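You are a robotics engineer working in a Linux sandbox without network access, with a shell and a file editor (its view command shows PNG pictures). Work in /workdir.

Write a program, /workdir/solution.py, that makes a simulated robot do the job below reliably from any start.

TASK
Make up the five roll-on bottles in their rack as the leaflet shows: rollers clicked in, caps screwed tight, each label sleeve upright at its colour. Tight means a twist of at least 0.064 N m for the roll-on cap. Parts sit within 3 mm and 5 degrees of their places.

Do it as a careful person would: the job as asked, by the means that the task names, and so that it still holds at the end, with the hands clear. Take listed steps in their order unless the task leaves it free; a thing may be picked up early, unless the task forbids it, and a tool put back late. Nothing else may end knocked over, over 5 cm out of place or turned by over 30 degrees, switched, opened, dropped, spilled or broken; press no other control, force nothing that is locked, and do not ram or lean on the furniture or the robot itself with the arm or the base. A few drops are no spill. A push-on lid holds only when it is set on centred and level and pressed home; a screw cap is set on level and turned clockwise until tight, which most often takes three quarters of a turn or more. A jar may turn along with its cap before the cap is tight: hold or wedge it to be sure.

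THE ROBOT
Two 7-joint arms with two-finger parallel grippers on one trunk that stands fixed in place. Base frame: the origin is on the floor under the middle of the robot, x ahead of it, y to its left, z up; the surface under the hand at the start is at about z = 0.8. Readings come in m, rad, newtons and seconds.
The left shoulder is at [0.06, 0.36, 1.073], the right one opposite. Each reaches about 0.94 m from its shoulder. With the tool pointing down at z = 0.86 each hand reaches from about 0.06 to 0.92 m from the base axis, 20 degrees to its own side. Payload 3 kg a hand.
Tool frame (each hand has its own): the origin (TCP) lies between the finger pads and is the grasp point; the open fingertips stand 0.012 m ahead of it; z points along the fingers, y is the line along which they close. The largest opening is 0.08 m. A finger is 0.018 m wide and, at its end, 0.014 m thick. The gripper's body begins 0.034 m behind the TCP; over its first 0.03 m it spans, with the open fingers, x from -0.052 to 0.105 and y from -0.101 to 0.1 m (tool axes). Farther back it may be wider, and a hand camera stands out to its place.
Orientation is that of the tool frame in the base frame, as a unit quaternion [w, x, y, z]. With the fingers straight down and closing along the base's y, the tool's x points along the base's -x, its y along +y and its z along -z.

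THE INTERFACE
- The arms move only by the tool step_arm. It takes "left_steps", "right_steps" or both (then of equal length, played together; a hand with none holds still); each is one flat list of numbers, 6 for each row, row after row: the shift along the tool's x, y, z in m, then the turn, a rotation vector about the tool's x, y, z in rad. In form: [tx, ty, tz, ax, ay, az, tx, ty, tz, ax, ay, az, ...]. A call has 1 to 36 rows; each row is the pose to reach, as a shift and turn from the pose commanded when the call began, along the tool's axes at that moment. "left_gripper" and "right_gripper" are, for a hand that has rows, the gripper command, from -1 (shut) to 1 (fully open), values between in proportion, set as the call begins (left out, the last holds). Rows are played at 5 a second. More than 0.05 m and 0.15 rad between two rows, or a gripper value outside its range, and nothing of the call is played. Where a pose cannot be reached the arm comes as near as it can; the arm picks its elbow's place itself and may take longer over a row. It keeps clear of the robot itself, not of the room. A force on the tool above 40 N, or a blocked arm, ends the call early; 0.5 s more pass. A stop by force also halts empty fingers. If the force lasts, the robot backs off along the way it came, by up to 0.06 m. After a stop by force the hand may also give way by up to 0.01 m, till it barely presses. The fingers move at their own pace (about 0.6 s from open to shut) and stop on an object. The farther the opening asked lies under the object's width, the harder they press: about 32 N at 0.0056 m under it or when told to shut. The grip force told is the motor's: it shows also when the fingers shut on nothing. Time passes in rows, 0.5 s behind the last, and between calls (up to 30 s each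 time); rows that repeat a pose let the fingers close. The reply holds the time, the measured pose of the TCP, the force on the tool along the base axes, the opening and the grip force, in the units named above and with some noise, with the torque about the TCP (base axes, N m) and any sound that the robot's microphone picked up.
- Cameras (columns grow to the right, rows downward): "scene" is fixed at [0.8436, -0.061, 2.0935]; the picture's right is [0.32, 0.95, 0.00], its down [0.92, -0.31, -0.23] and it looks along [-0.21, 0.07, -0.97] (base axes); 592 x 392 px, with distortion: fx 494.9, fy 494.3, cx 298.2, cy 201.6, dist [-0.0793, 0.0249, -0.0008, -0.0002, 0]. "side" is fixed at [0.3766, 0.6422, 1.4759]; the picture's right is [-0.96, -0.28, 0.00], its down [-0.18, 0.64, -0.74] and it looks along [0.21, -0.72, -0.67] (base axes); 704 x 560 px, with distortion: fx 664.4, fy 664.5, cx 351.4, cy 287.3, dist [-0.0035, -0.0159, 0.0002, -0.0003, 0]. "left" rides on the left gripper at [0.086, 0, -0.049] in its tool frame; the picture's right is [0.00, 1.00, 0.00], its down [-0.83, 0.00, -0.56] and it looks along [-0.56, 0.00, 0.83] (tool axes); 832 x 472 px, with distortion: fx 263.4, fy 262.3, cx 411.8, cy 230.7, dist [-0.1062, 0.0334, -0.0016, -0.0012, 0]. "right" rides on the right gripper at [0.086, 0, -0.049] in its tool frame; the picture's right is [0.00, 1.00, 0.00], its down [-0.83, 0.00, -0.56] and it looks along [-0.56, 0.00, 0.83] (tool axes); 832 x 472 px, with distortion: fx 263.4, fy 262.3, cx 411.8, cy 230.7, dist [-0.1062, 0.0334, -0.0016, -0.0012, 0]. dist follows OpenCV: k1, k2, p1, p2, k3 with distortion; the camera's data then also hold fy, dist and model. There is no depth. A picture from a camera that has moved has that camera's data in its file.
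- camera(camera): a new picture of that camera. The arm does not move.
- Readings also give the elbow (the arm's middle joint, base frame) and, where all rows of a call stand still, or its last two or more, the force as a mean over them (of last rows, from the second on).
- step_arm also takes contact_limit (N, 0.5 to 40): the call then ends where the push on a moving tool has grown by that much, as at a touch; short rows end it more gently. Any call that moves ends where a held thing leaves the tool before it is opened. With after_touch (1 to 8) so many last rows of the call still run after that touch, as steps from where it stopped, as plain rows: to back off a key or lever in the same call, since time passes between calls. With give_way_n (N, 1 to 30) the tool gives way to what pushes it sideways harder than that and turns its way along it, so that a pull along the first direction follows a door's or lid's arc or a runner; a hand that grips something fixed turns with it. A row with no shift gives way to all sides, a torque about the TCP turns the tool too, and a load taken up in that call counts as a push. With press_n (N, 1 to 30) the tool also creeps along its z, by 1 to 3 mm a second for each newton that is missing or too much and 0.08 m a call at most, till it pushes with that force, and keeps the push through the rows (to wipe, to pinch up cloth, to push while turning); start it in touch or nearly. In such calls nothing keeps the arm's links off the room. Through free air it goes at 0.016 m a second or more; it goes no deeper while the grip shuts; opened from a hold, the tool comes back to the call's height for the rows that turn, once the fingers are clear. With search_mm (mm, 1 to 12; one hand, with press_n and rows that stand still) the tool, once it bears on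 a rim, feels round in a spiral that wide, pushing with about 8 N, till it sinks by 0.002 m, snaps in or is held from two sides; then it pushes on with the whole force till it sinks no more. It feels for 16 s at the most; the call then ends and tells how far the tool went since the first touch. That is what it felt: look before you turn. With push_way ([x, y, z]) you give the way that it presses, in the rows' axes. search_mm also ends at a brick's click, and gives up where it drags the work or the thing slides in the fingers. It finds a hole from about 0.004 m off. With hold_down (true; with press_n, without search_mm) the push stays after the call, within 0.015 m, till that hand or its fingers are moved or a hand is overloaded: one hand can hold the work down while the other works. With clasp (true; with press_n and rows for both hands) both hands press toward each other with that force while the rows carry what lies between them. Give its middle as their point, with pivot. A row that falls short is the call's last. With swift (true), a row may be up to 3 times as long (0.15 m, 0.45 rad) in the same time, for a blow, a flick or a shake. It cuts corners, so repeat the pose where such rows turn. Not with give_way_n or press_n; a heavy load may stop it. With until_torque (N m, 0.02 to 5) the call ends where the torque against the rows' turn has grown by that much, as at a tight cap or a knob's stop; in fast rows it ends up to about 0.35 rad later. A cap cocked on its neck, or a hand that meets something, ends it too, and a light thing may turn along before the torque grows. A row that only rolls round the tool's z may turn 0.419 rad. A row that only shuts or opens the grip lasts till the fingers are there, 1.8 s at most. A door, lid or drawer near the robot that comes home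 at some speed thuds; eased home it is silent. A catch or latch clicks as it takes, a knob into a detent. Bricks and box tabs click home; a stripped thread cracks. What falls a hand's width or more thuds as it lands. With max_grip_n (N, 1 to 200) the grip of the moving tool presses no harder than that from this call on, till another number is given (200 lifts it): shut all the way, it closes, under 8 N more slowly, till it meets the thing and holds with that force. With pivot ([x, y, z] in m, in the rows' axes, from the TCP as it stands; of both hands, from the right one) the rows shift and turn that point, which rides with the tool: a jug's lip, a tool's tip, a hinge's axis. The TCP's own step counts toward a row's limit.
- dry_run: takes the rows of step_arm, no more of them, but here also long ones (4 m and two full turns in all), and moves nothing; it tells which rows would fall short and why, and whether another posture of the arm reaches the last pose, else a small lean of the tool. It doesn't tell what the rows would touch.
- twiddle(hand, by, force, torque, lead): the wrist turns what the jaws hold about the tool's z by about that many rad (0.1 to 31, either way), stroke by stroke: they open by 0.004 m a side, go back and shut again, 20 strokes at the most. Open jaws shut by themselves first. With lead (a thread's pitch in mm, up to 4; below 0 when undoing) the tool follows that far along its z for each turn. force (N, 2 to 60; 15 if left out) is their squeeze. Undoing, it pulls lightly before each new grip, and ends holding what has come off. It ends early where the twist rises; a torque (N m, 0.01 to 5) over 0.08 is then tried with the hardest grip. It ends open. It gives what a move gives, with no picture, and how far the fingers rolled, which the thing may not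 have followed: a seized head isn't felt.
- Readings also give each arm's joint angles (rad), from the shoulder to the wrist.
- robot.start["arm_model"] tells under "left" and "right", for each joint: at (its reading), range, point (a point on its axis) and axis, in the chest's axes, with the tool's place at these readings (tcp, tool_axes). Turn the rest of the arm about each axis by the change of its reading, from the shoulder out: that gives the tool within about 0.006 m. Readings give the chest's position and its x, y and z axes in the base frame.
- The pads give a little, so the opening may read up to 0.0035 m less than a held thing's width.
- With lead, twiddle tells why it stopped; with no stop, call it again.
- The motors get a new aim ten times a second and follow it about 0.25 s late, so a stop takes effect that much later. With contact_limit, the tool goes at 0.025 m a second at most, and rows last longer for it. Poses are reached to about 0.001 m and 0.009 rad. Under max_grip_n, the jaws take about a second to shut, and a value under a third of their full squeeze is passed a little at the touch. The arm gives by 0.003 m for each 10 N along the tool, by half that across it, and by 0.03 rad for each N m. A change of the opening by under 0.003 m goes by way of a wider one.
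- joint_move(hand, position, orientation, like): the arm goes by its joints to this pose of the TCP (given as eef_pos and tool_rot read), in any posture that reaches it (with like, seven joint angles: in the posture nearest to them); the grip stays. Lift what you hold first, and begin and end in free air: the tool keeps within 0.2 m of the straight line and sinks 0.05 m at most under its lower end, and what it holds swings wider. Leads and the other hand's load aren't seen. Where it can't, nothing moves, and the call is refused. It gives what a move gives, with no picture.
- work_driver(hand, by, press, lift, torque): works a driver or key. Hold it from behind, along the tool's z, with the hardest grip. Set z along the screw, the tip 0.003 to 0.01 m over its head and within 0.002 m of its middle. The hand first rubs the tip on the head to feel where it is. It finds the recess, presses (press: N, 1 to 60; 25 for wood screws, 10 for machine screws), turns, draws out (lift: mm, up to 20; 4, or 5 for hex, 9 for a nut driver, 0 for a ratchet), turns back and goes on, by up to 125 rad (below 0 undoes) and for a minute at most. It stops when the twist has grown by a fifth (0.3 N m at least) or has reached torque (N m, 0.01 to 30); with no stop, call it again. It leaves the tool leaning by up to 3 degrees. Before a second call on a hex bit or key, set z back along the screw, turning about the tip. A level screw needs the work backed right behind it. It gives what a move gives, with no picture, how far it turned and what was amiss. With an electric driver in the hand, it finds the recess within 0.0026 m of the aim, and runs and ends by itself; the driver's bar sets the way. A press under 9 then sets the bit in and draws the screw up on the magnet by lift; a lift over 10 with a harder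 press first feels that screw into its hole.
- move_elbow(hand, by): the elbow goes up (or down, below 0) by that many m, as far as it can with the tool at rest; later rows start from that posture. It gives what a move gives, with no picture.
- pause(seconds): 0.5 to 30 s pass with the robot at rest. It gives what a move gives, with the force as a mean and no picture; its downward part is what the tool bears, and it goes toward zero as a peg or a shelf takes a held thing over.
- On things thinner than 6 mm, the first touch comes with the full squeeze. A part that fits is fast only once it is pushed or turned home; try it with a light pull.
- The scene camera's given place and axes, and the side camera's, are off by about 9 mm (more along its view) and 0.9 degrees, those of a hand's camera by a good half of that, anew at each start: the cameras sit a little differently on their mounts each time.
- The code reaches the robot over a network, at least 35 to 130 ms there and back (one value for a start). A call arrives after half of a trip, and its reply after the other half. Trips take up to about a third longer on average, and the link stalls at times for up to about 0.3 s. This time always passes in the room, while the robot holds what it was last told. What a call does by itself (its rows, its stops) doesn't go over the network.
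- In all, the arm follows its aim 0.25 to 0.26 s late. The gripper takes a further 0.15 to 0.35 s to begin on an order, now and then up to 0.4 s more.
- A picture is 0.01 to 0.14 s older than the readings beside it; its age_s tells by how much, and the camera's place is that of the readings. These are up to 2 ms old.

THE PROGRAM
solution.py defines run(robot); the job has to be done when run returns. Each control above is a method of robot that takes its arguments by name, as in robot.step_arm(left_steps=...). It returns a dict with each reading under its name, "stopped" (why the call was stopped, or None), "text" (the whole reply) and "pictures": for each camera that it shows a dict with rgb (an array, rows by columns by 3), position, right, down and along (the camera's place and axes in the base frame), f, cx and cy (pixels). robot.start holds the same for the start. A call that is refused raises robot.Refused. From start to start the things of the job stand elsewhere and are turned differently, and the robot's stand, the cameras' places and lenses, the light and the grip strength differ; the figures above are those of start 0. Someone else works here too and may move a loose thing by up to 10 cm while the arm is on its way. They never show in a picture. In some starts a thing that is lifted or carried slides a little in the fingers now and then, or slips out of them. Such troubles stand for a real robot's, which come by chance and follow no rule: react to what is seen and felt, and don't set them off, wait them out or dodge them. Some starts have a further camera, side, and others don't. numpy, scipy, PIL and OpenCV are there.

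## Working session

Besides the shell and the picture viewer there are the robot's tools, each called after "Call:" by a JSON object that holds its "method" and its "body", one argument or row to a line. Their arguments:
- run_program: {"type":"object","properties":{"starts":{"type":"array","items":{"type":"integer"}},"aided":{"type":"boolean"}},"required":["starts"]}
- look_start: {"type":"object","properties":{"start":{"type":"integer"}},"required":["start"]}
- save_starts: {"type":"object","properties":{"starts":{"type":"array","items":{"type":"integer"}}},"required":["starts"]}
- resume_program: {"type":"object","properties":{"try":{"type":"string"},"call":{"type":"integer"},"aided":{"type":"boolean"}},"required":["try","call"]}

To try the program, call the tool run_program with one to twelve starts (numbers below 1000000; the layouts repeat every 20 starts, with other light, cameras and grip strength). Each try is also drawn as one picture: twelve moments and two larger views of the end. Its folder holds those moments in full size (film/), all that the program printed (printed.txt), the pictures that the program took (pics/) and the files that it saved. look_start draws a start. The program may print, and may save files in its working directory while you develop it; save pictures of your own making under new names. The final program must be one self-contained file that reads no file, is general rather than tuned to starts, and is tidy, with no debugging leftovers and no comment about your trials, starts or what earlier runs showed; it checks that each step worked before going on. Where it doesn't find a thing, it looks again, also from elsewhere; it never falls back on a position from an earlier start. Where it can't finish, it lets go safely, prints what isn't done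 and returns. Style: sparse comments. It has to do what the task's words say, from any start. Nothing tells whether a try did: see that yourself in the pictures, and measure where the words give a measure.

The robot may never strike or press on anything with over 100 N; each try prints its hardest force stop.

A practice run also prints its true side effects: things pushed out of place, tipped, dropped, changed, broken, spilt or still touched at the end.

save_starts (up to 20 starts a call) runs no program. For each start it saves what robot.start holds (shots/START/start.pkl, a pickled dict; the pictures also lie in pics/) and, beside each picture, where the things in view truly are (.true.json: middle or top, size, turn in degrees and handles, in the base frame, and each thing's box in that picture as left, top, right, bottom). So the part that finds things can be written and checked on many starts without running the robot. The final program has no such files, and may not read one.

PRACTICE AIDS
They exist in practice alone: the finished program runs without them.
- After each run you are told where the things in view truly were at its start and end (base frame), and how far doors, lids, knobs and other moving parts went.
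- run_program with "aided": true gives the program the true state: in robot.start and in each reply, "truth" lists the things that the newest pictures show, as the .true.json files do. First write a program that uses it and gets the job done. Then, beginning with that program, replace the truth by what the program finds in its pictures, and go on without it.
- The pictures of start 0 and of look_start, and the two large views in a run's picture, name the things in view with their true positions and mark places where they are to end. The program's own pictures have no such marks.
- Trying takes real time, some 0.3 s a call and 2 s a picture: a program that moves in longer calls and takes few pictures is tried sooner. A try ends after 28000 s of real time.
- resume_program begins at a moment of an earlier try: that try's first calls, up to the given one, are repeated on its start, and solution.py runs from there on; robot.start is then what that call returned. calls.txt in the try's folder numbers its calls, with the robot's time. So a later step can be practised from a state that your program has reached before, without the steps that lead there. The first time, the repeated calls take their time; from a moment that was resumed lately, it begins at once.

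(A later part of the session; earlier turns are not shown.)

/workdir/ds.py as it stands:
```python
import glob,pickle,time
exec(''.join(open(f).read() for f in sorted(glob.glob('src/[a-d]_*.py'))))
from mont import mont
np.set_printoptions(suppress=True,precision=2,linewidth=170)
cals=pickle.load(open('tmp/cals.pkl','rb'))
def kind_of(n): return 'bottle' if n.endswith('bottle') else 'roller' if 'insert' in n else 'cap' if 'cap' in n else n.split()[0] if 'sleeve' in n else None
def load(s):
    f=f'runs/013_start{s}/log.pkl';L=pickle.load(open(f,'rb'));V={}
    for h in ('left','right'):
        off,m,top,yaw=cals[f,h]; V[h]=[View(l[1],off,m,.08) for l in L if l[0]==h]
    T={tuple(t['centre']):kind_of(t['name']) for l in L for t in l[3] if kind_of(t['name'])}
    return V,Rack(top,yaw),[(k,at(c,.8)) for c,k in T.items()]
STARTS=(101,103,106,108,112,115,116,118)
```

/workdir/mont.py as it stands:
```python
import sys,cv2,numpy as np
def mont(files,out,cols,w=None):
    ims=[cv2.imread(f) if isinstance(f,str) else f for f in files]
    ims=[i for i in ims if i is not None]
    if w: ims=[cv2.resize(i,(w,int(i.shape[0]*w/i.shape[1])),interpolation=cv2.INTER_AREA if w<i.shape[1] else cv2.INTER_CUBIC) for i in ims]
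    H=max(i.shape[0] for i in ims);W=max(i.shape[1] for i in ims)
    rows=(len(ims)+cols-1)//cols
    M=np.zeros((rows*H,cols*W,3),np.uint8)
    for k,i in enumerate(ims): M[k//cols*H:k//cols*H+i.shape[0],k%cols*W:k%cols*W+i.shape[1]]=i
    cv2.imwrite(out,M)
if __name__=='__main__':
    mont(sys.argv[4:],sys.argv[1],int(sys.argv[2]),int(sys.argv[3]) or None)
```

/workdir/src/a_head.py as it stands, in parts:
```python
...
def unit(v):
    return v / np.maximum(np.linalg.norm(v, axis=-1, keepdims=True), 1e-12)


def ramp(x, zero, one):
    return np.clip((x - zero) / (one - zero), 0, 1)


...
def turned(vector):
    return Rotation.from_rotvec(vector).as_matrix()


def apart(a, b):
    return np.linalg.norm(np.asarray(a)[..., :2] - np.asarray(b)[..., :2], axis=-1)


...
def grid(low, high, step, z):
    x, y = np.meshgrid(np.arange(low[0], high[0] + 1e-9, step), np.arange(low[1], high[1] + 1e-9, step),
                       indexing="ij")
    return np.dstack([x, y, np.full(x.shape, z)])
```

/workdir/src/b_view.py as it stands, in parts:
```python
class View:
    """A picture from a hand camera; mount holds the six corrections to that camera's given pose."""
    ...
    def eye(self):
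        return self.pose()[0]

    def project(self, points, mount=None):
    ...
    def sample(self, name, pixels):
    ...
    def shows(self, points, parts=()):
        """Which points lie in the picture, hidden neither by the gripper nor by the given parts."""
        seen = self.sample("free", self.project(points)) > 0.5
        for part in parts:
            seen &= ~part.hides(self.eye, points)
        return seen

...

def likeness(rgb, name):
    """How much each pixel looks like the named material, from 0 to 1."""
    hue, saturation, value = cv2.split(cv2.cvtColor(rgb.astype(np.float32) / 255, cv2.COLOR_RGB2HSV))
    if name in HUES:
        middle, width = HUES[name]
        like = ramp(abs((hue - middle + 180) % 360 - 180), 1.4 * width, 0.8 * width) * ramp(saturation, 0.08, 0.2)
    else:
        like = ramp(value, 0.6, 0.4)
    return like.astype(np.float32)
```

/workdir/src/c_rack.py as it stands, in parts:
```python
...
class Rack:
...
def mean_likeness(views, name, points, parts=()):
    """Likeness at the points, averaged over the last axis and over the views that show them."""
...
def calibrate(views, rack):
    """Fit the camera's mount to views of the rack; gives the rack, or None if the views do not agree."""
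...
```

View /workdir/tmp/m.png

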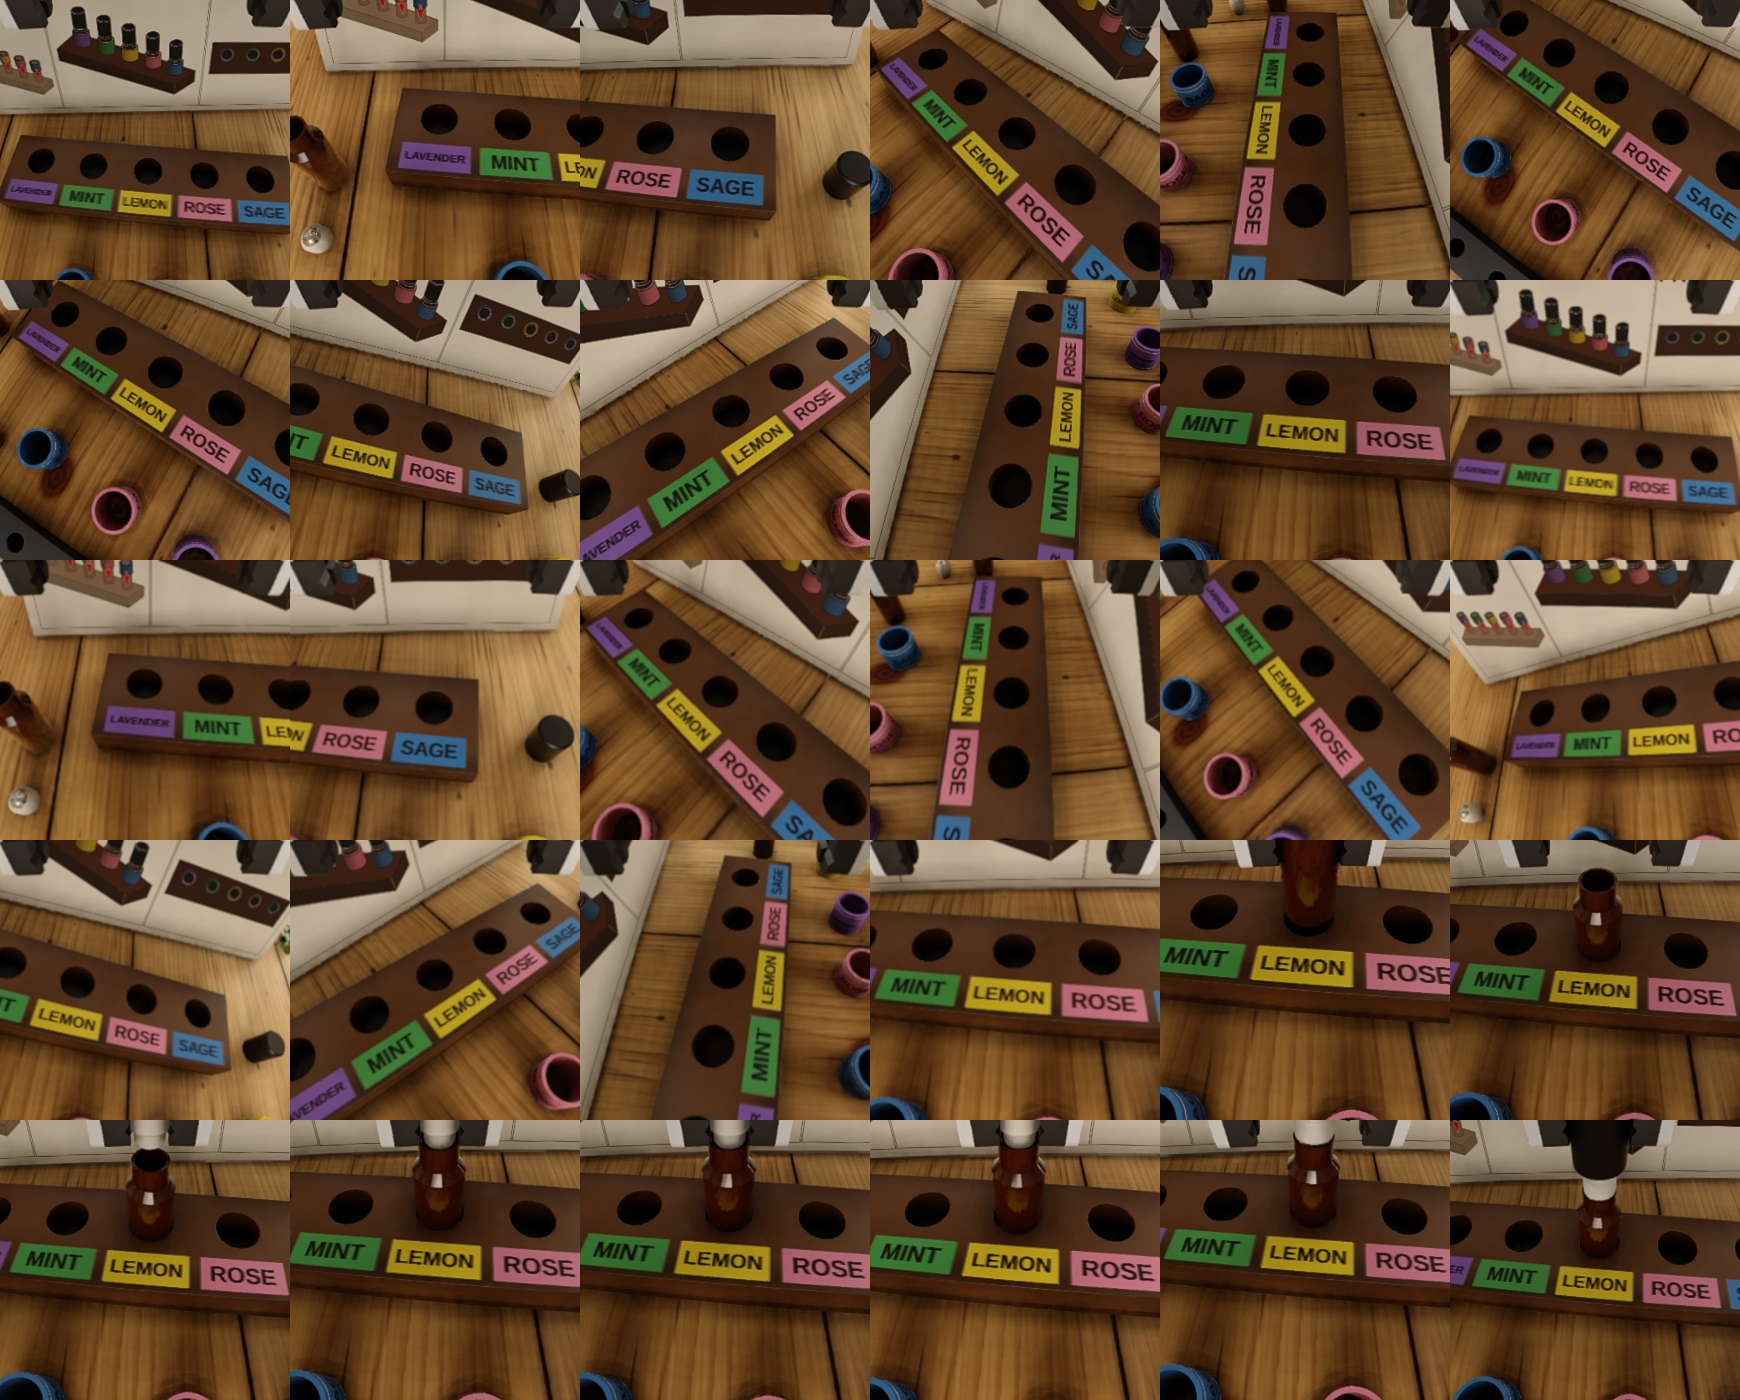

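```bash
cd /workdir && python - <<'E'
s=open('src/b_view.py').read()
i=s.index('def likeness')
s=s[:i]+'''def likeness(rgb, name):
    """How much each pixel looks like the named material, from 0 to 1."""
    hue, saturation, value = cv2.split(cv2.cvtColor(rgb.astype(np.float32) / 255, cv2.COLOR_RGB2HSV))

    def relative(channel):
        small = cv2.resize(channel, None, fx=1 / 8, fy=1 / 8, interpolation=cv2.INTER_AREA)
        around = cv2.medianBlur((small * 255).astype(np.uint8), 15)
        return channel * 255 / (cv2.resize(around, channel.shape[::-1]) + 1.0)

    if name in HUES:
        middle, width = HUES[name]
        like = ramp(abs((hue - middle + 180) % 360 - 180), 1.4 * width, 0.8 * width) * ramp(saturation, 0.08, 0.2)
    elif name == "roller":
        like = np.maximum(ramp(relative(saturation), 0.8, 0.55), ramp(saturation, 0.35, 0.25)) * ramp(value, 0.2, 0.35)
    elif name == "bottle":
        like = ramp(value, 0.65, 0.45) * ramp(saturation, 0.55, 0.75) * ramp(abs(hue - 13), 17, 11)
    elif name == "cap":
        like = ramp(value, 0.5, 0.32) * np.maximum(ramp(saturation, 0.9, 0.75), ramp(value, 0.14, 0.08))
    else:
        like = ramp(value, 0.6, 0.4)
    return like.astype(np.float32)


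'''
open('src/b_view.py','w').write(s)
E
cat > src/d_parts.py <<'E'
class Shape:
    """A solid of revolution: its outline and its visible rims as (radius, height) in mm."""

    def __init__(self, outline, rims, grip, gap):
        self.outline, self.rims = np.array(outline) * MM, np.array(rims) * MM
        self.radius, self.height = self.outline.max(0)
        self.grip, self.gap = grip * MM, gap * MM
        flank = []
        for low, high in zip(self.outline, self.outline[1:]):
            count = int(round(np.linalg.norm(high - low) / self.height * 14))
            flank += [[*(low + (high - low) * (k + 0.5) / count), *unit(high - low)] for k in range(count)]
        self.flank = np.array(flank)

    def radius_at(self, height):
        return np.interp(height, self.outline[:, 1], self.outline[:, 0])


SLEEVE = Shape([(14.5, 0), (14.5, 26)], [(14.5, 0), (14.5, 26), (12.5, 26)], grip=24, gap=28.4)
SHAPES = {
    "bottle": Shape([(11, 0), (12, 1), (12, 53), (9, 57), (9, 68)], [(12, 1), (9, 68), (7.3, 68)], grip=44, gap=23.2),
    "roller": Shape([(5, 0), (6.2, 2), (6.2, 7.9), (7.8, 8), (7.8, 17), (5.5, 21), (3.5, 23), (1, 24)],
                    [(5, 0), (7.8, 8), (7.8, 17)], grip=20.5, gap=14.5),
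    "cap": Shape([(11.8, 0), (11.8, 30.5), (10.5, 32)], [(11.8, 0), (11.6, 31)], grip=22, gap=22.9),
    **{colour: SLEEVE for colour in HUES},
}


@dataclass(eq=False)
class Part:
    kind: str
    foot: np.ndarray
    axis: np.ndarray = field(default_factory=UP.copy)

    @property
    def shape(self):
        return SHAPES[self.kind]

    @property
    def middle(self):
        return self.along(self.shape.height / 2)

    def along(self, height):
        return self.foot + self.axis * height

    def moved(self, shift, turn=(0, 0, 0)):
        axis = turned(turn) @ self.axis
        return Part(self.kind, self.middle + shift - axis * self.shape.height / 2, axis)

    def distance(self, points):
        offset = points - self.foot
        height = offset @ self.axis
        radial = np.linalg.norm(offset - height[..., None] * self.axis, axis=-1) - self.shape.radius_at(height)
        return np.maximum(radial, np.maximum(-height, height - self.shape.height))

    def hides(self, eye, points, margin=1.5 * MM):
        rays = unit(points - eye)
        nearest = rays @ (self.middle - eye)
        size = np.hypot(self.shape.height / 2, self.shape.radius) + margin
        close = np.sum((self.middle - eye) ** 2) - nearest ** 2 < size ** 2
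        depths = np.minimum(nearest[close, None] + np.linspace(-size, size, 30),
                            np.linalg.norm(points[close] - eye, axis=-1, keepdims=True))
        close[close] = (self.distance(eye + rays[close, None] * depths[..., None]) < margin).any(-1)
        return close

    def around(self, eye, angles):
        """Directions square to the axis, at the given angles from the side that faces the eye."""
        side = unit(np.cross(self.axis, eye - self.foot))[..., None, :]
        return np.cos(angles)[:, None] * np.cross(side, self.axis) + np.sin(angles)[:, None] * side

    def contour(self, eye):
        """Points of the edges seen from the eye, with their tangents and outward directions."""
        above = (eye - self.foot) @ self.axis
        away = np.linalg.norm(eye - self.along(above))
        r, z, dr, dz = self.shape.flank.T
        cosine = (r + dr / dz * (above - z)) / away
        r, z, dr, dz = np.tile(self.shape.flank[abs(cosine) < 1], (2, 1)).T[..., None]
        radial = self.around(eye, np.outer([-1, 1], np.arccos(cosine[abs(cosine) < 1])).ravel())
        edges = [(self.along(z) + r * radial, dr * radial + dz * self.axis, dz * radial - dr * self.axis)]
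        radial = self.around(eye, np.arange(20) * np.pi / 10)
        edges += [(self.along(z) + r * radial, np.cross(self.axis, radial), radial) for r, z in self.shape.rims]
        points, tangents, outward = map(np.concatenate, zip(*edges))
        seen = ~self.hides(eye, points, -0.3 * MM)
        return points[seen], tangents[seen], outward[seen]

    def patches(self, eye):
        """Points on the side that faces the eye, and points just beside the part."""
        heights = np.repeat([0.25, 0.5, 0.75, 0.95], 4) * self.shape.height
        radii = self.shape.radius_at(heights)[:, None]
        core = self.foot[..., None, :] + heights[:, None] * self.axis
        return (core + (radii - 1.2 * MM) * self.around(eye, np.tile([-0.9, -0.3, 0.3, 0.9], 4)),
                core[..., ::2, :] + (self.shape.radius + 6 * MM) * self.around(eye, np.tile([-1.57, 1.57], 4)))


def colour_match(views, part, others=()):
    """How much the part's place, and the place beside it, have the part's colour."""
    total, weight = [0, 0], [0, 0]
    for view in views:
        for k, points in enumerate(part.patches(view.eye)):
            seen = view.shows(points, others)
            total[k] = total[k] + (view.sample(part.kind, view.project(points)) * seen).sum(-1)
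            weight[k] = weight[k] + seen.sum(-1)
    return total[0] / (weight[0] + 1), total[1] / (weight[1] + 1)


def visible_contours(views, part, others):
    for view in views:
        points, tangents, outward = part.contour(view.eye)
        seen = view.shows(points, others)
        if seen.mean() > 0.25:
            yield view, points[seen], *view.across(points[seen], tangents[seen], outward[seen])


def align_part(views, part, shifts, others=()):
    """Shift the part to where its edges meet the most contrast."""
    contrast = [np.zeros((len(shifts), 1))]
    for view, points, _, across in visible_contours(views, part, others):
        pixels = view.project(points + shifts[:, None])
        step = view.sample("rgb", pixels + 1.2 * across) - view.sample("rgb", pixels - 1.2 * across)
        contrast.append(np.sqrt(np.minimum(np.linalg.norm(step, axis=-1), 90)))
    colour = colour_match(views, Part(part.kind, part.foot + shifts, part.axis))[0]
    score = np.hstack(contrast).mean(1) * (0.5 + colour)
    return part.moved(shifts[score.argmax()]), score.max()


def fit_part(views, part, freedom, others=()):
    """Fit the part's edges; each row of freedom is an allowed shift and turn. Also gives the share that agrees."""
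    for reach in (3, 2, 1.5):
        edges = [(view, points, across, *view.edges(pixels, across, reach))
                 for view, points, pixels, across in visible_contours(views, part, others)]
        if sum(edge[4].sum() for edge in edges) < 10:
            return part, 0.0

        def errors(x):
            change = x[:-1] @ freedom
            turn, middle = turned(change[3:]), part.middle
            return np.concatenate([
                ((view.project((points - middle) @ turn.T + middle + change[:3]) - found) * across).sum(1)[good] + x[-1]
                for view, points, across, found, good in edges] + [x[:-1] * 0.05, x[-1:] * 2])

        fit = least_squares(errors, np.zeros(len(freedom) + 1), loss="cauchy", f_scale=reach / 4, max_nfev=15)
        part = part.moved(*np.split(fit.x[:-1] @ freedom, 2))
    return part, (abs(fit.fun[:-len(fit.x)]) < 0.7).sum() / sum(len(edge[1]) for edge in edges)


SLIDING = np.eye(6)[:2] * MM
SLIDING_AND_TURNING = np.vstack([SLIDING, np.eye(6)[5] / 20])


def locate(views, part, others=(), span=9 * MM):
    """The part's exact place on the table near the given one, and how well it matches there (0 to 1)."""
    shifts = grid((-span, -span), (span, span), span / 7, 0).reshape(-1, 3)
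    lying = abs(part.axis[2]) < 0.5
    guesses = [align_part(views, part.moved(0, UP * turn), shifts, others) for turn in ((-0.15, 0, 0.15) if lying else (0,))]
    part = max(guesses, key=lambda guess: guess[1])[0]
    part, agreement = fit_part(views, part, SLIDING_AND_TURNING if lying else SLIDING, others)
    return part, agreement * ramp(colour_match(views, part, others)[0], 0.15, 0.5)


def candidates(views, kind, spots, axes, count):
    """The likeliest places of a part, by colour, among spots on the table."""
    shape, scores, poses = SHAPES[kind], [], []
    for axis in axes:
        middles = spots + UP * (shape.height / 2 if abs(axis[2]) > 0.5 else shape.radius)
        inside, beside = colour_match(views, Part(kind, middles - axis * shape.height / 2, axis))
        scores.append(inside - 0.8 * beside)
        poses.append(middles - axis * shape.height / 2)
    scores = np.array(scores)
    for _ in range(count):
        if not scores.size or scores.max() < 0.2:
            break
        way, spot = np.unravel_index(scores.argmax(), scores.shape)
        yield Part(kind, poses[way][spot], axes[way])
        scores[np.ix_(np.array(axes) @ axes[way] > 0.5, apart(spots, spots[spot]) < 18 * MM)] = 0


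E
cat > t_det.py <<'E'
exec(open('ds.py').read())
ims=[]
for s in STARTS:
    V,rack,T=load(s);vs=V['left'][:3]+V['right'][:3];t=time.time()
    spots=grid((.4,-.55),(.9,.6),4*MM,.8).reshape(-1,3);spots=spots[rack.distance(spots)>5*MM]
    print(s)
    for k in SHAPES:
        sh=SHAPES[k]
        pre=mean_likeness(vs,k,spots[:,None]+np.array([[-.7*sh.radius,0,sh.height*f] for f in(.3,.8)]))>.2
        out=[]
        for c in candidates(vs,k,spots[pre],[UP],3 if k in HUES else 10):
            near=sorted(vs,key=lambda v:np.linalg.norm(v.eye-c.foot))[:4]
            p,q=locate(near,c)
            d=[apart(p.foot,f) for kk,f in T if kk==k]
            out.append('%.2f%s'%(q,'*%.1f'%(min(d)*1e3) if min(d)<.006 else '' if q<.4 else str((p.foot[:2]*100).round().astype(int))))
        print(' ',k[:3],*out,end=' |' if k in HUES else '\n')
    print(' t%.1f'%(time.time()-t))
E
python t_det.py
```

```text
101
  bot 0.76*0.4 0.64*0.4 0.59*0.1 0.61*0.2 0.58*0.7 0.29 0.76*0.4 0.34 0.30 0.62*0.3
  rol 0.70[61 -7] 0.63*0.2 0.69[ 61 -19] 0.61*1.0 0.35 0.25 0.23 0.35 0.14 0.22
  cap 0.84*0.7 0.88[ 60 -13] 0.88[ 69 -11] 0.87[ 72 -21] 0.84*0.5 0.25 0.23 0.18 0.20 0.20
  pur 0.73*0.3 0.30 0.18 |  gre 0.73*0.4 0.36 0.15 |  yel 0.73*0.4 0.29 0.31 |  pin 0.76*0.7 0.35 0.42[62 12] |  blu 0.82*0.5 0.36 | t3.6
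103
  bot 0.71*0.4 0.59*0.4 0.62*0.4 0.65*0.2 0.61*0.7 0.70*0.5 0.24 0.28 0.26 0.29
  rol 0.80*0.4 0.67[65 -1] 0.69*0.1 0.69*0.7 0.42[85 31] 0.30 0.10 0.18 0.24 0.48[ 83 -23]
  cap 0.90*0.2 0.91[ 65 -10] 0.87*0.5 0.51[66  3] 0.28 0.91[ 71 -13] 0.91[ 79 -12] 0.50[70 22] 0.52[70 17] 0.28
  pur 0.78*0.9 0.32 0.35 |  gre 0.75*0.3 0.41*5.5 0.32 |  yel 0.54[ 86 -31] 0.46[ 84 -29] 0.27 |  pin 0.78*0.4 0.49*3.5 0.37 |  blu 0.78*0.4 0.37 | t3.5
106
  bot 0.61*0.8 0.63*0.8 0.53*0.9 0.43*0.6 0.50*0.2 0.54*1.2 0.22 0.58*1.0 0.65*0.9 0.39*1.5
  rol 0.78*0.6 0.73[53 -9] 0.72*0.3 0.76[53 14] 0.47*0.2 0.31 0.23 0.38 0.35 0.13
  cap 0.89[ 70 -14] 0.89[ 77 -17] 0.80*0.3 0.90[69 -8] 0.76*0.1 0.23 0.28 0.27 0.25 0.19
  pur 0.77*0.5 0.17 0.41*5.3 |  gre 0.66*0.7 0.44*4.0 0.34 |  yel 0.75*0.6 0.35 0.31 |  pin 0.71*0.4 0.39*5.3 0.38 |  blu 0.75*0.5 0.33 | t3.5
108
  bot 0.81*0.9 0.62*0.1 0.61*0.4 0.56*0.4 0.60*0.7 0.62*0.7 0.81*0.9 0.26 0.29 0.46[76 24]
  rol 0.77[60  6] 0.80*0.6 0.77*0.4 0.62*0.3 0.67[ 74 -26] 0.44[80 19] 0.20 0.38 0.40[80 19] 0.28
  cap 0.83*0.7 0.88[ 75 -33] 0.91[ 63 -20] 0.84*0.3 0.80[ 54 -21] 0.24 0.28 0.17 0.22 0.23
  pur 0.85*0.4 0.50*3.8 0.10 |  gre 0.81*0.2 0.38 0.40 |  yel 0.79*0.6 0.40[ 65 -16] 0.29 |  pin 0.84*0.4 0.40 0.38 |  blu 0.84*0.2 0.39 0.49*2.7 | t3.8
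112
  bot 0.65*0.9 0.65*1.1 0.54*1.0 0.47*0.6 0.37*0.2 0.69*0.7 0.31 0.30 0.28 0.21
  rol 0.54*0.6 0.77*0.9 0.64[ 71 -20] 0.70[ 58 -13] 0.61*0.2 0.31 0.47[ 80 -18] 0.37 0.28 0.19
  cap 0.89*0.7 0.90[ 70 -24] 0.92[ 73 -14] 0.89[ 64 -23] 0.81*0.8 0.26 0.32 0.25 0.20 0.20
  pur 0.74*0.5 0.25 0.15 |  gre 0.65*0.3 0.34 0.20 |  yel 0.75*0.6 0.27 0.40 |  pin 0.74*0.2 0.34 0.43*4.2 |  blu 0.73*0.8 0.24*5.7 0.31 | t3.4
115
  bot 0.71*0.6 0.60*1.0 0.61*0.7 0.54*0.1 0.58*0.6 0.40*3.6 0.32*5.8 0.32 0.36 0.18
  rol 0.68*0.3 0.77[59  9] 0.74*0.8 0.68*0.1 0.73[ 68 -28] 0.39 0.38 0.42[ 80 -20] 0.39 0.15
  cap 0.86*1.1 0.69*0.5 0.88[ 74 -20] 0.85[ 61 -26] 0.90[ 70 -15] 0.19 0.32 0.46[63 21] 0.23 0.23
  pur 0.80*0.2 0.45[64 -6] 0.34 |  gre 0.78*0.7 0.43[63 22] 0.38 |  yel 0.69*0.6 0.32 0.42[ 84 -43] |  pin 0.78*0.5 0.43[63  4] 0.43*4.6 |  blu 0.84*0.6 0.36 0.38*4.1 | t3.6
116
  bot 0.72*1.1 0.58*0.5 0.58*1.1 0.62*0.5 0.57*0.9 0.55*0.5 0.34 0.33 0.72*1.1 0.28
  rol 0.76*0.6 0.67[ 56 -12] 0.67*0.5 0.71[64  8] 0.54*0.6 0.46[86 31] 0.39 0.39 0.33 0.53[70 22]
  cap 0.84*0.5 0.88*0.4 0.88[ 77 -22] 0.84[ 73 -14] 0.88[ 78 -10] 0.44[74 29] 0.26 0.25 0.37 0.38
  pur 0.66*0.5 0.35 0.33*4.2 |  gre 0.66*0.1 0.42[75 30] 0.44*5.9 |  yel 0.69*0.2 0.20 0.44[ 86 -32] |  pin 0.74*0.4 0.38 0.36 |  blu 0.75*0.7 0.31 0.66*0.3 | t3.6
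118
  bot 0.76*0.3 0.79*0.8 0.66*1.1 0.52*1.2 0.46*0.7 0.64*1.0 0.16 0.46*1.8 0.76*0.3 0.04
  rol 0.57[ 63 -17] 0.58*0.4 0.28 0.60*0.3 0.29 0.49[85 21] 0.54[ 76 -28] 0.64*0.7 0.29 0.26
  cap 0.86[ 70 -22] 0.86*0.2 0.87[ 65 -29] 0.88[ 76 -22] 0.84*0.5 0.22 0.19 0.37 0.42[69 12] 0.47[71  6]
  pur 0.71*0.1 0.34 |  gre 0.65*0.4 0.43*2.7 0.54*0.9 |  yel 0.73*0.3 0.35 0.38 |  pin 0.66*0.1 0.39 0.36 |  blu 0.75*0.8 0.35 0.30 | t3.5
```

```bash
cd /workdir && python - <<'E'
exec(open('ds.py').read())
L=pickle.load(open(glob.glob('runs/004*/log.pkl')[0],'rb'))
c1=pickle.load(open('tmp/cal1.pkl','rb'));print(c1)
ims=[]
for l in L[8:20]: ims.append(cv2.rotate(l[1]['rgb'][150:450,262:562,::-1].copy(),cv2.ROTATE_180))
for r in('006','007','012'):
  for l in pickle.load(open(glob.glob(f'runs/{r}*/log.pkl')[0],'rb')): ims.append(cv2.rotate(l[1]['rgb'][150:450,262:562,::-1].copy(),cv2.ROTATE_180))
ims=ims[:15]+ims[17:]
mont(ims,'tmp/m.png',6)
E
```

```text
{'left': array([ 0.  ,  0.  , -0.  ,  0.01,  0.  ,  0.01]), 'right': array([-0.  ,  0.  , -0.01, -0.  , -0.  ,  0.  ])}
```

View /workdir/tmp/m.png

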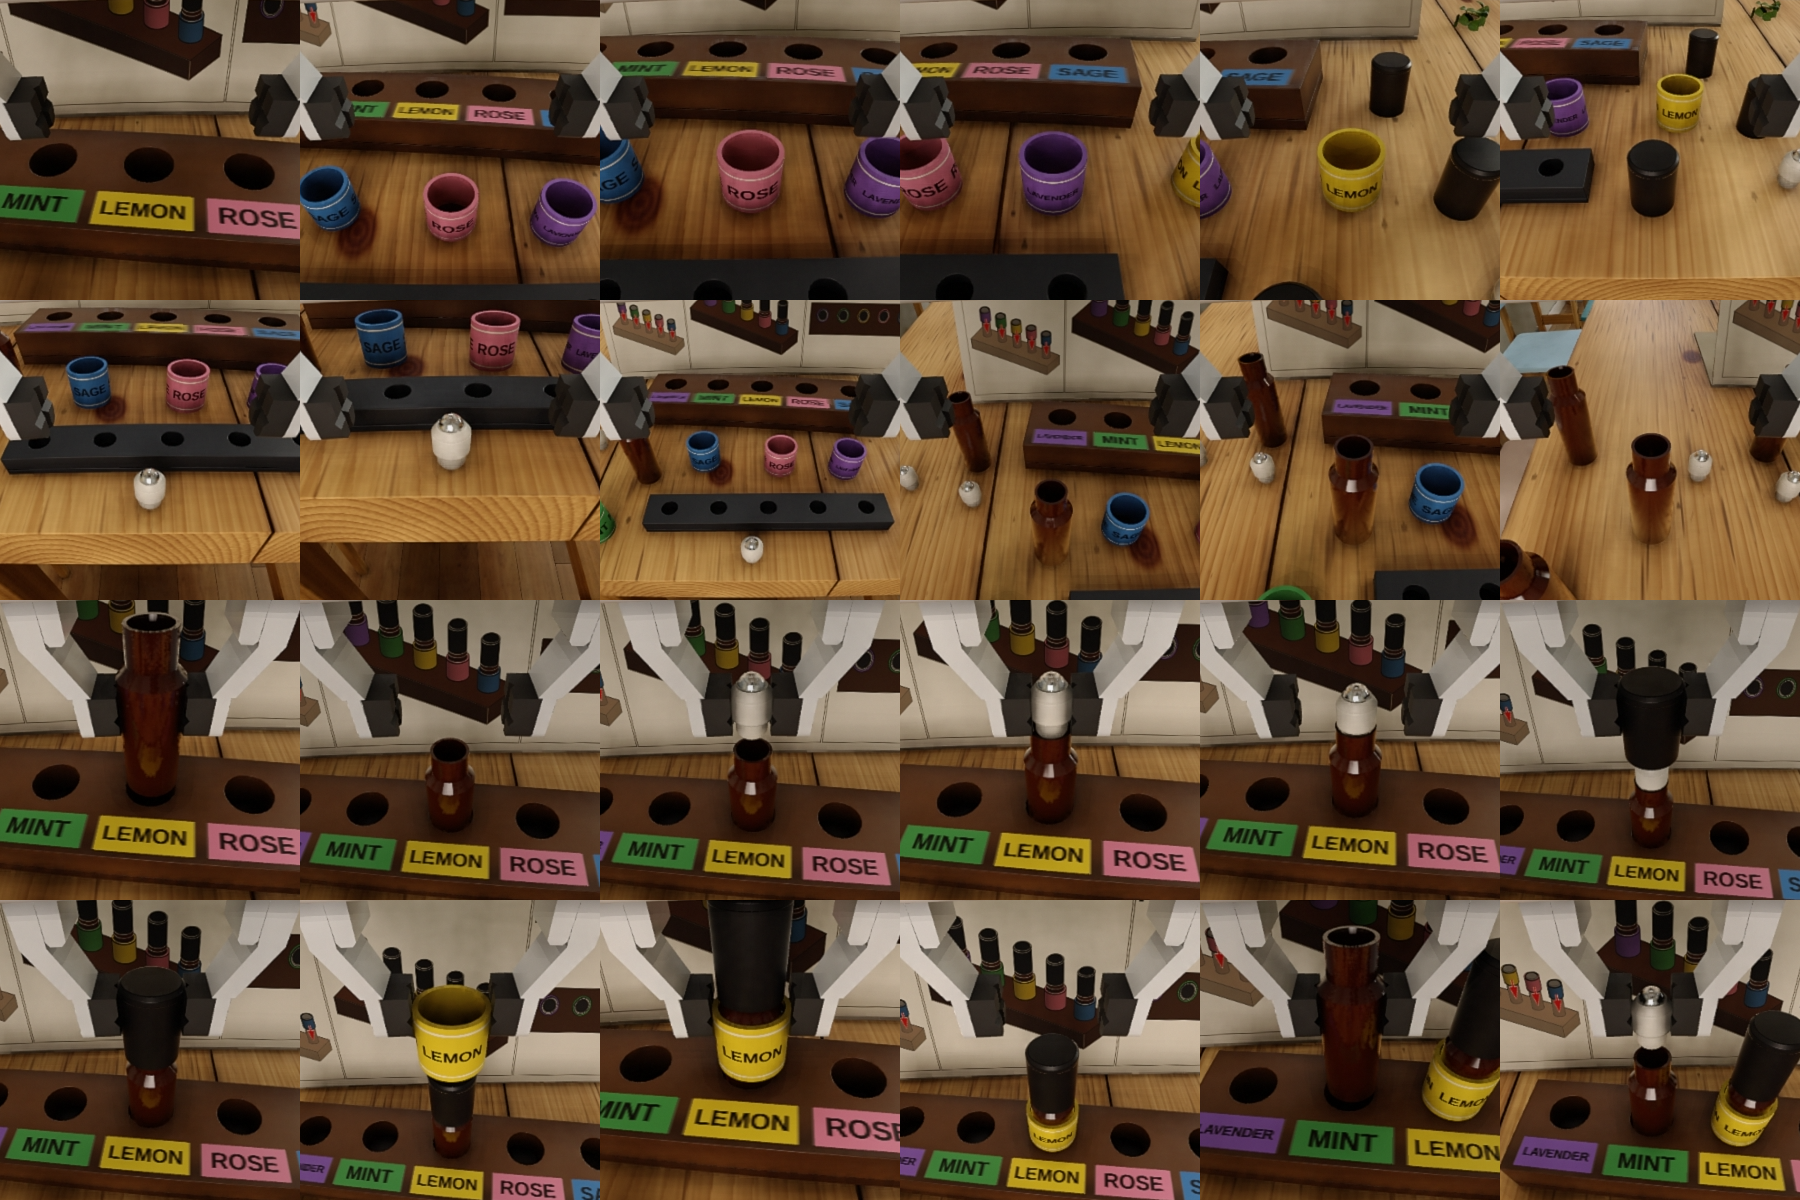

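```bash
cd /workdir && cat >> ds.py <<'E'
def start0(run):
    L=pickle.load(open(glob.glob(f'runs/{run}*/log.pkl')[0],'rb'))
    try: off,m=pickle.load(open('tmp/cal0.pkl','rb'))
    except FileNotFoundError:
        S=[l for l in pickle.load(open(glob.glob('runs/005*/log.pkl')[0],'rb')) if l[0]=='left'];m=np.zeros(6)
        off=np.mean([l[2][0]+l[2][1]@CAMERA_PLACE-l[1]['position'] for l in S],0)
        print(calibrate([View(l[1],off,m,.08) for l in S],Rack(np.array([.71,.001,.828]),np.radians(-95))));pickle.dump((off,m),open('tmp/cal0.pkl','wb'))
    return [(View(l[1],off,m,.08),l[2]) for l in L]
def overlay(v,p,size=360,text='',half=None):
    pts=v.project(p.contour(v.eye)[0]);c=v.project(p.middle);h=half or max(abs(pts-c).max()*1.2,10);z=size/2/h
    A=np.array([[-z,0,size/2+c[0]*z],[0,-z,size/2+c[1]*z]])
    im=cv2.warpAffine(v.rgb[...,::-1],A,(size,size),flags=cv2.INTER_CUBIC);im=(255*(im/255)**.7).astype(np.uint8)
    for q in pts@A[:,:2].T+A[:,2]: cv2.circle(im,tuple((q*16).astype(int)),22,(0,255,0),-1,cv2.LINE_AA,4)
    cv2.putText(im,text,(3,15),0,.5,(255,255,0),1);return im
E
cat > /tmp/t.py <<'E'
exec(open('ds.py').read())
A=start0('004');B=start0('006');C=start0('007');D=start0('012');ims=[]
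for (v,(P,M)),k in zip((A[15],A[14],A[13],A[18],A[19],A[11]),('roller','roller','cap','bottle','bottle','purple')):
    p,q=locate([v],Part(k,at(P,.8)));ims.append(overlay(v,p,440,'%.2f %s'%(q,p.foot*1e3)))
for (v,(P,M)),k,g in ((B[2],'roller',.0185),(B[0],'bottle',.045),(C[3],'cap',.022),(D[0],'yellow',.028),(D[4],'roller',.02),(D[3],'bottle',.045)):
    p=align_part([v],Part(k,P-UP*g),np.outer(np.arange(-5,5,.5),UP)*MM)[0]
    F=np.vstack([np.eye(6)[:3]*MM,np.r_[0,0,0,M[:,1]/20]])
    p,q=fit_part([v],p,F);ims.append(overlay(v,p,440,'%.2f %s %s'%(q,(p.foot-P)@M*1e3,p.axis@M)))
mont(ims,'tmp/m.png',4)
E
python - < /tmp/t.py
```

```text
Traceback (most recent call last):
  File "<stdin>", line 2, in <module>
  File "<string>", line 21, in start0
  File "<string>", line 68, in __init__
numpy._core._exceptions._UFuncNoLoopError: ufunc 'add' did not contain a loop with signature matching types (dtype('float64'), dtype('<U4')) -> None
```

View /workdir/tmp/m.png

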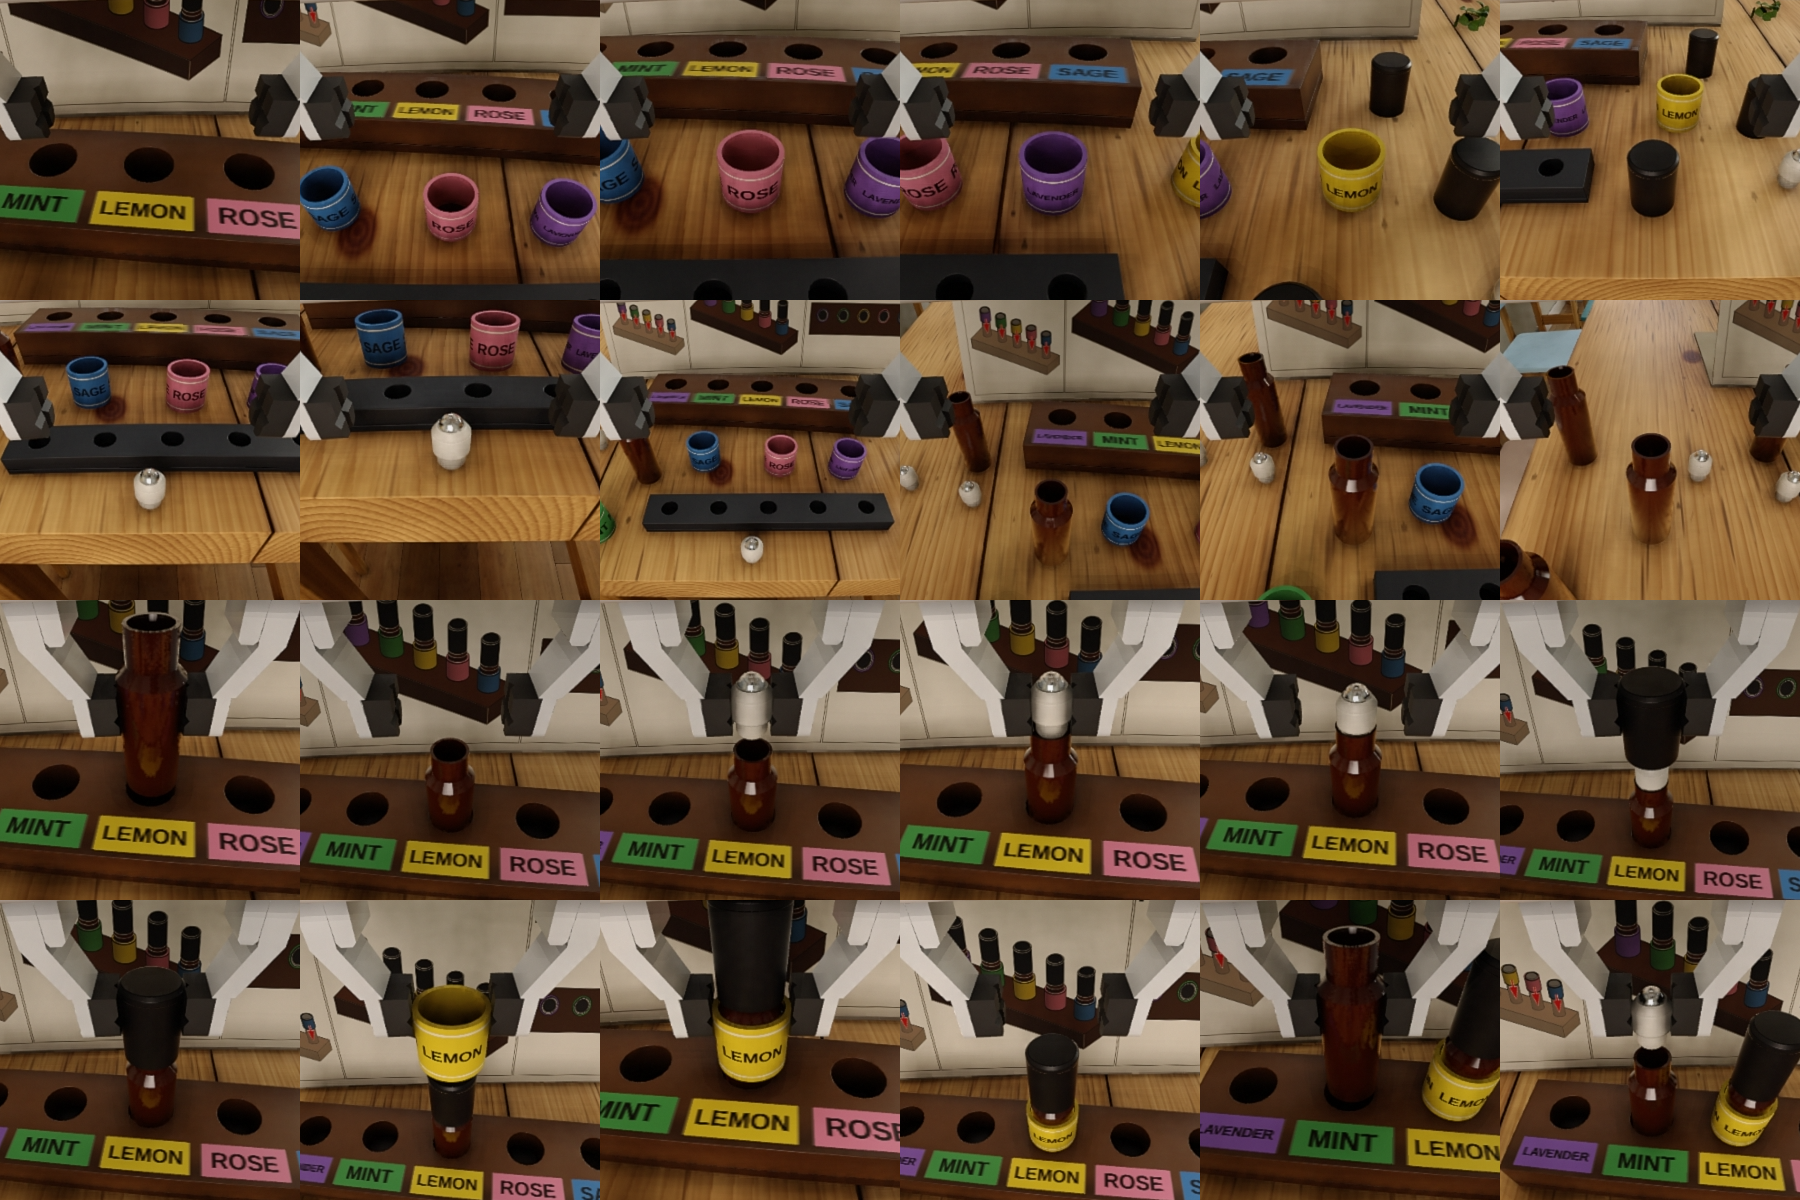

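```bash
cd /workdir && sed -i 's#tmp/cal0.pkl#tmp/cal_s0.pkl#g' ds.py && rm -f tmp/m.png && python - < /tmp/t.py && echo ok
```

```text
Rack(top=array([0.71, 0.  , 0.83]), yaw=np.float64(-1.6659198499474126))
ok
```

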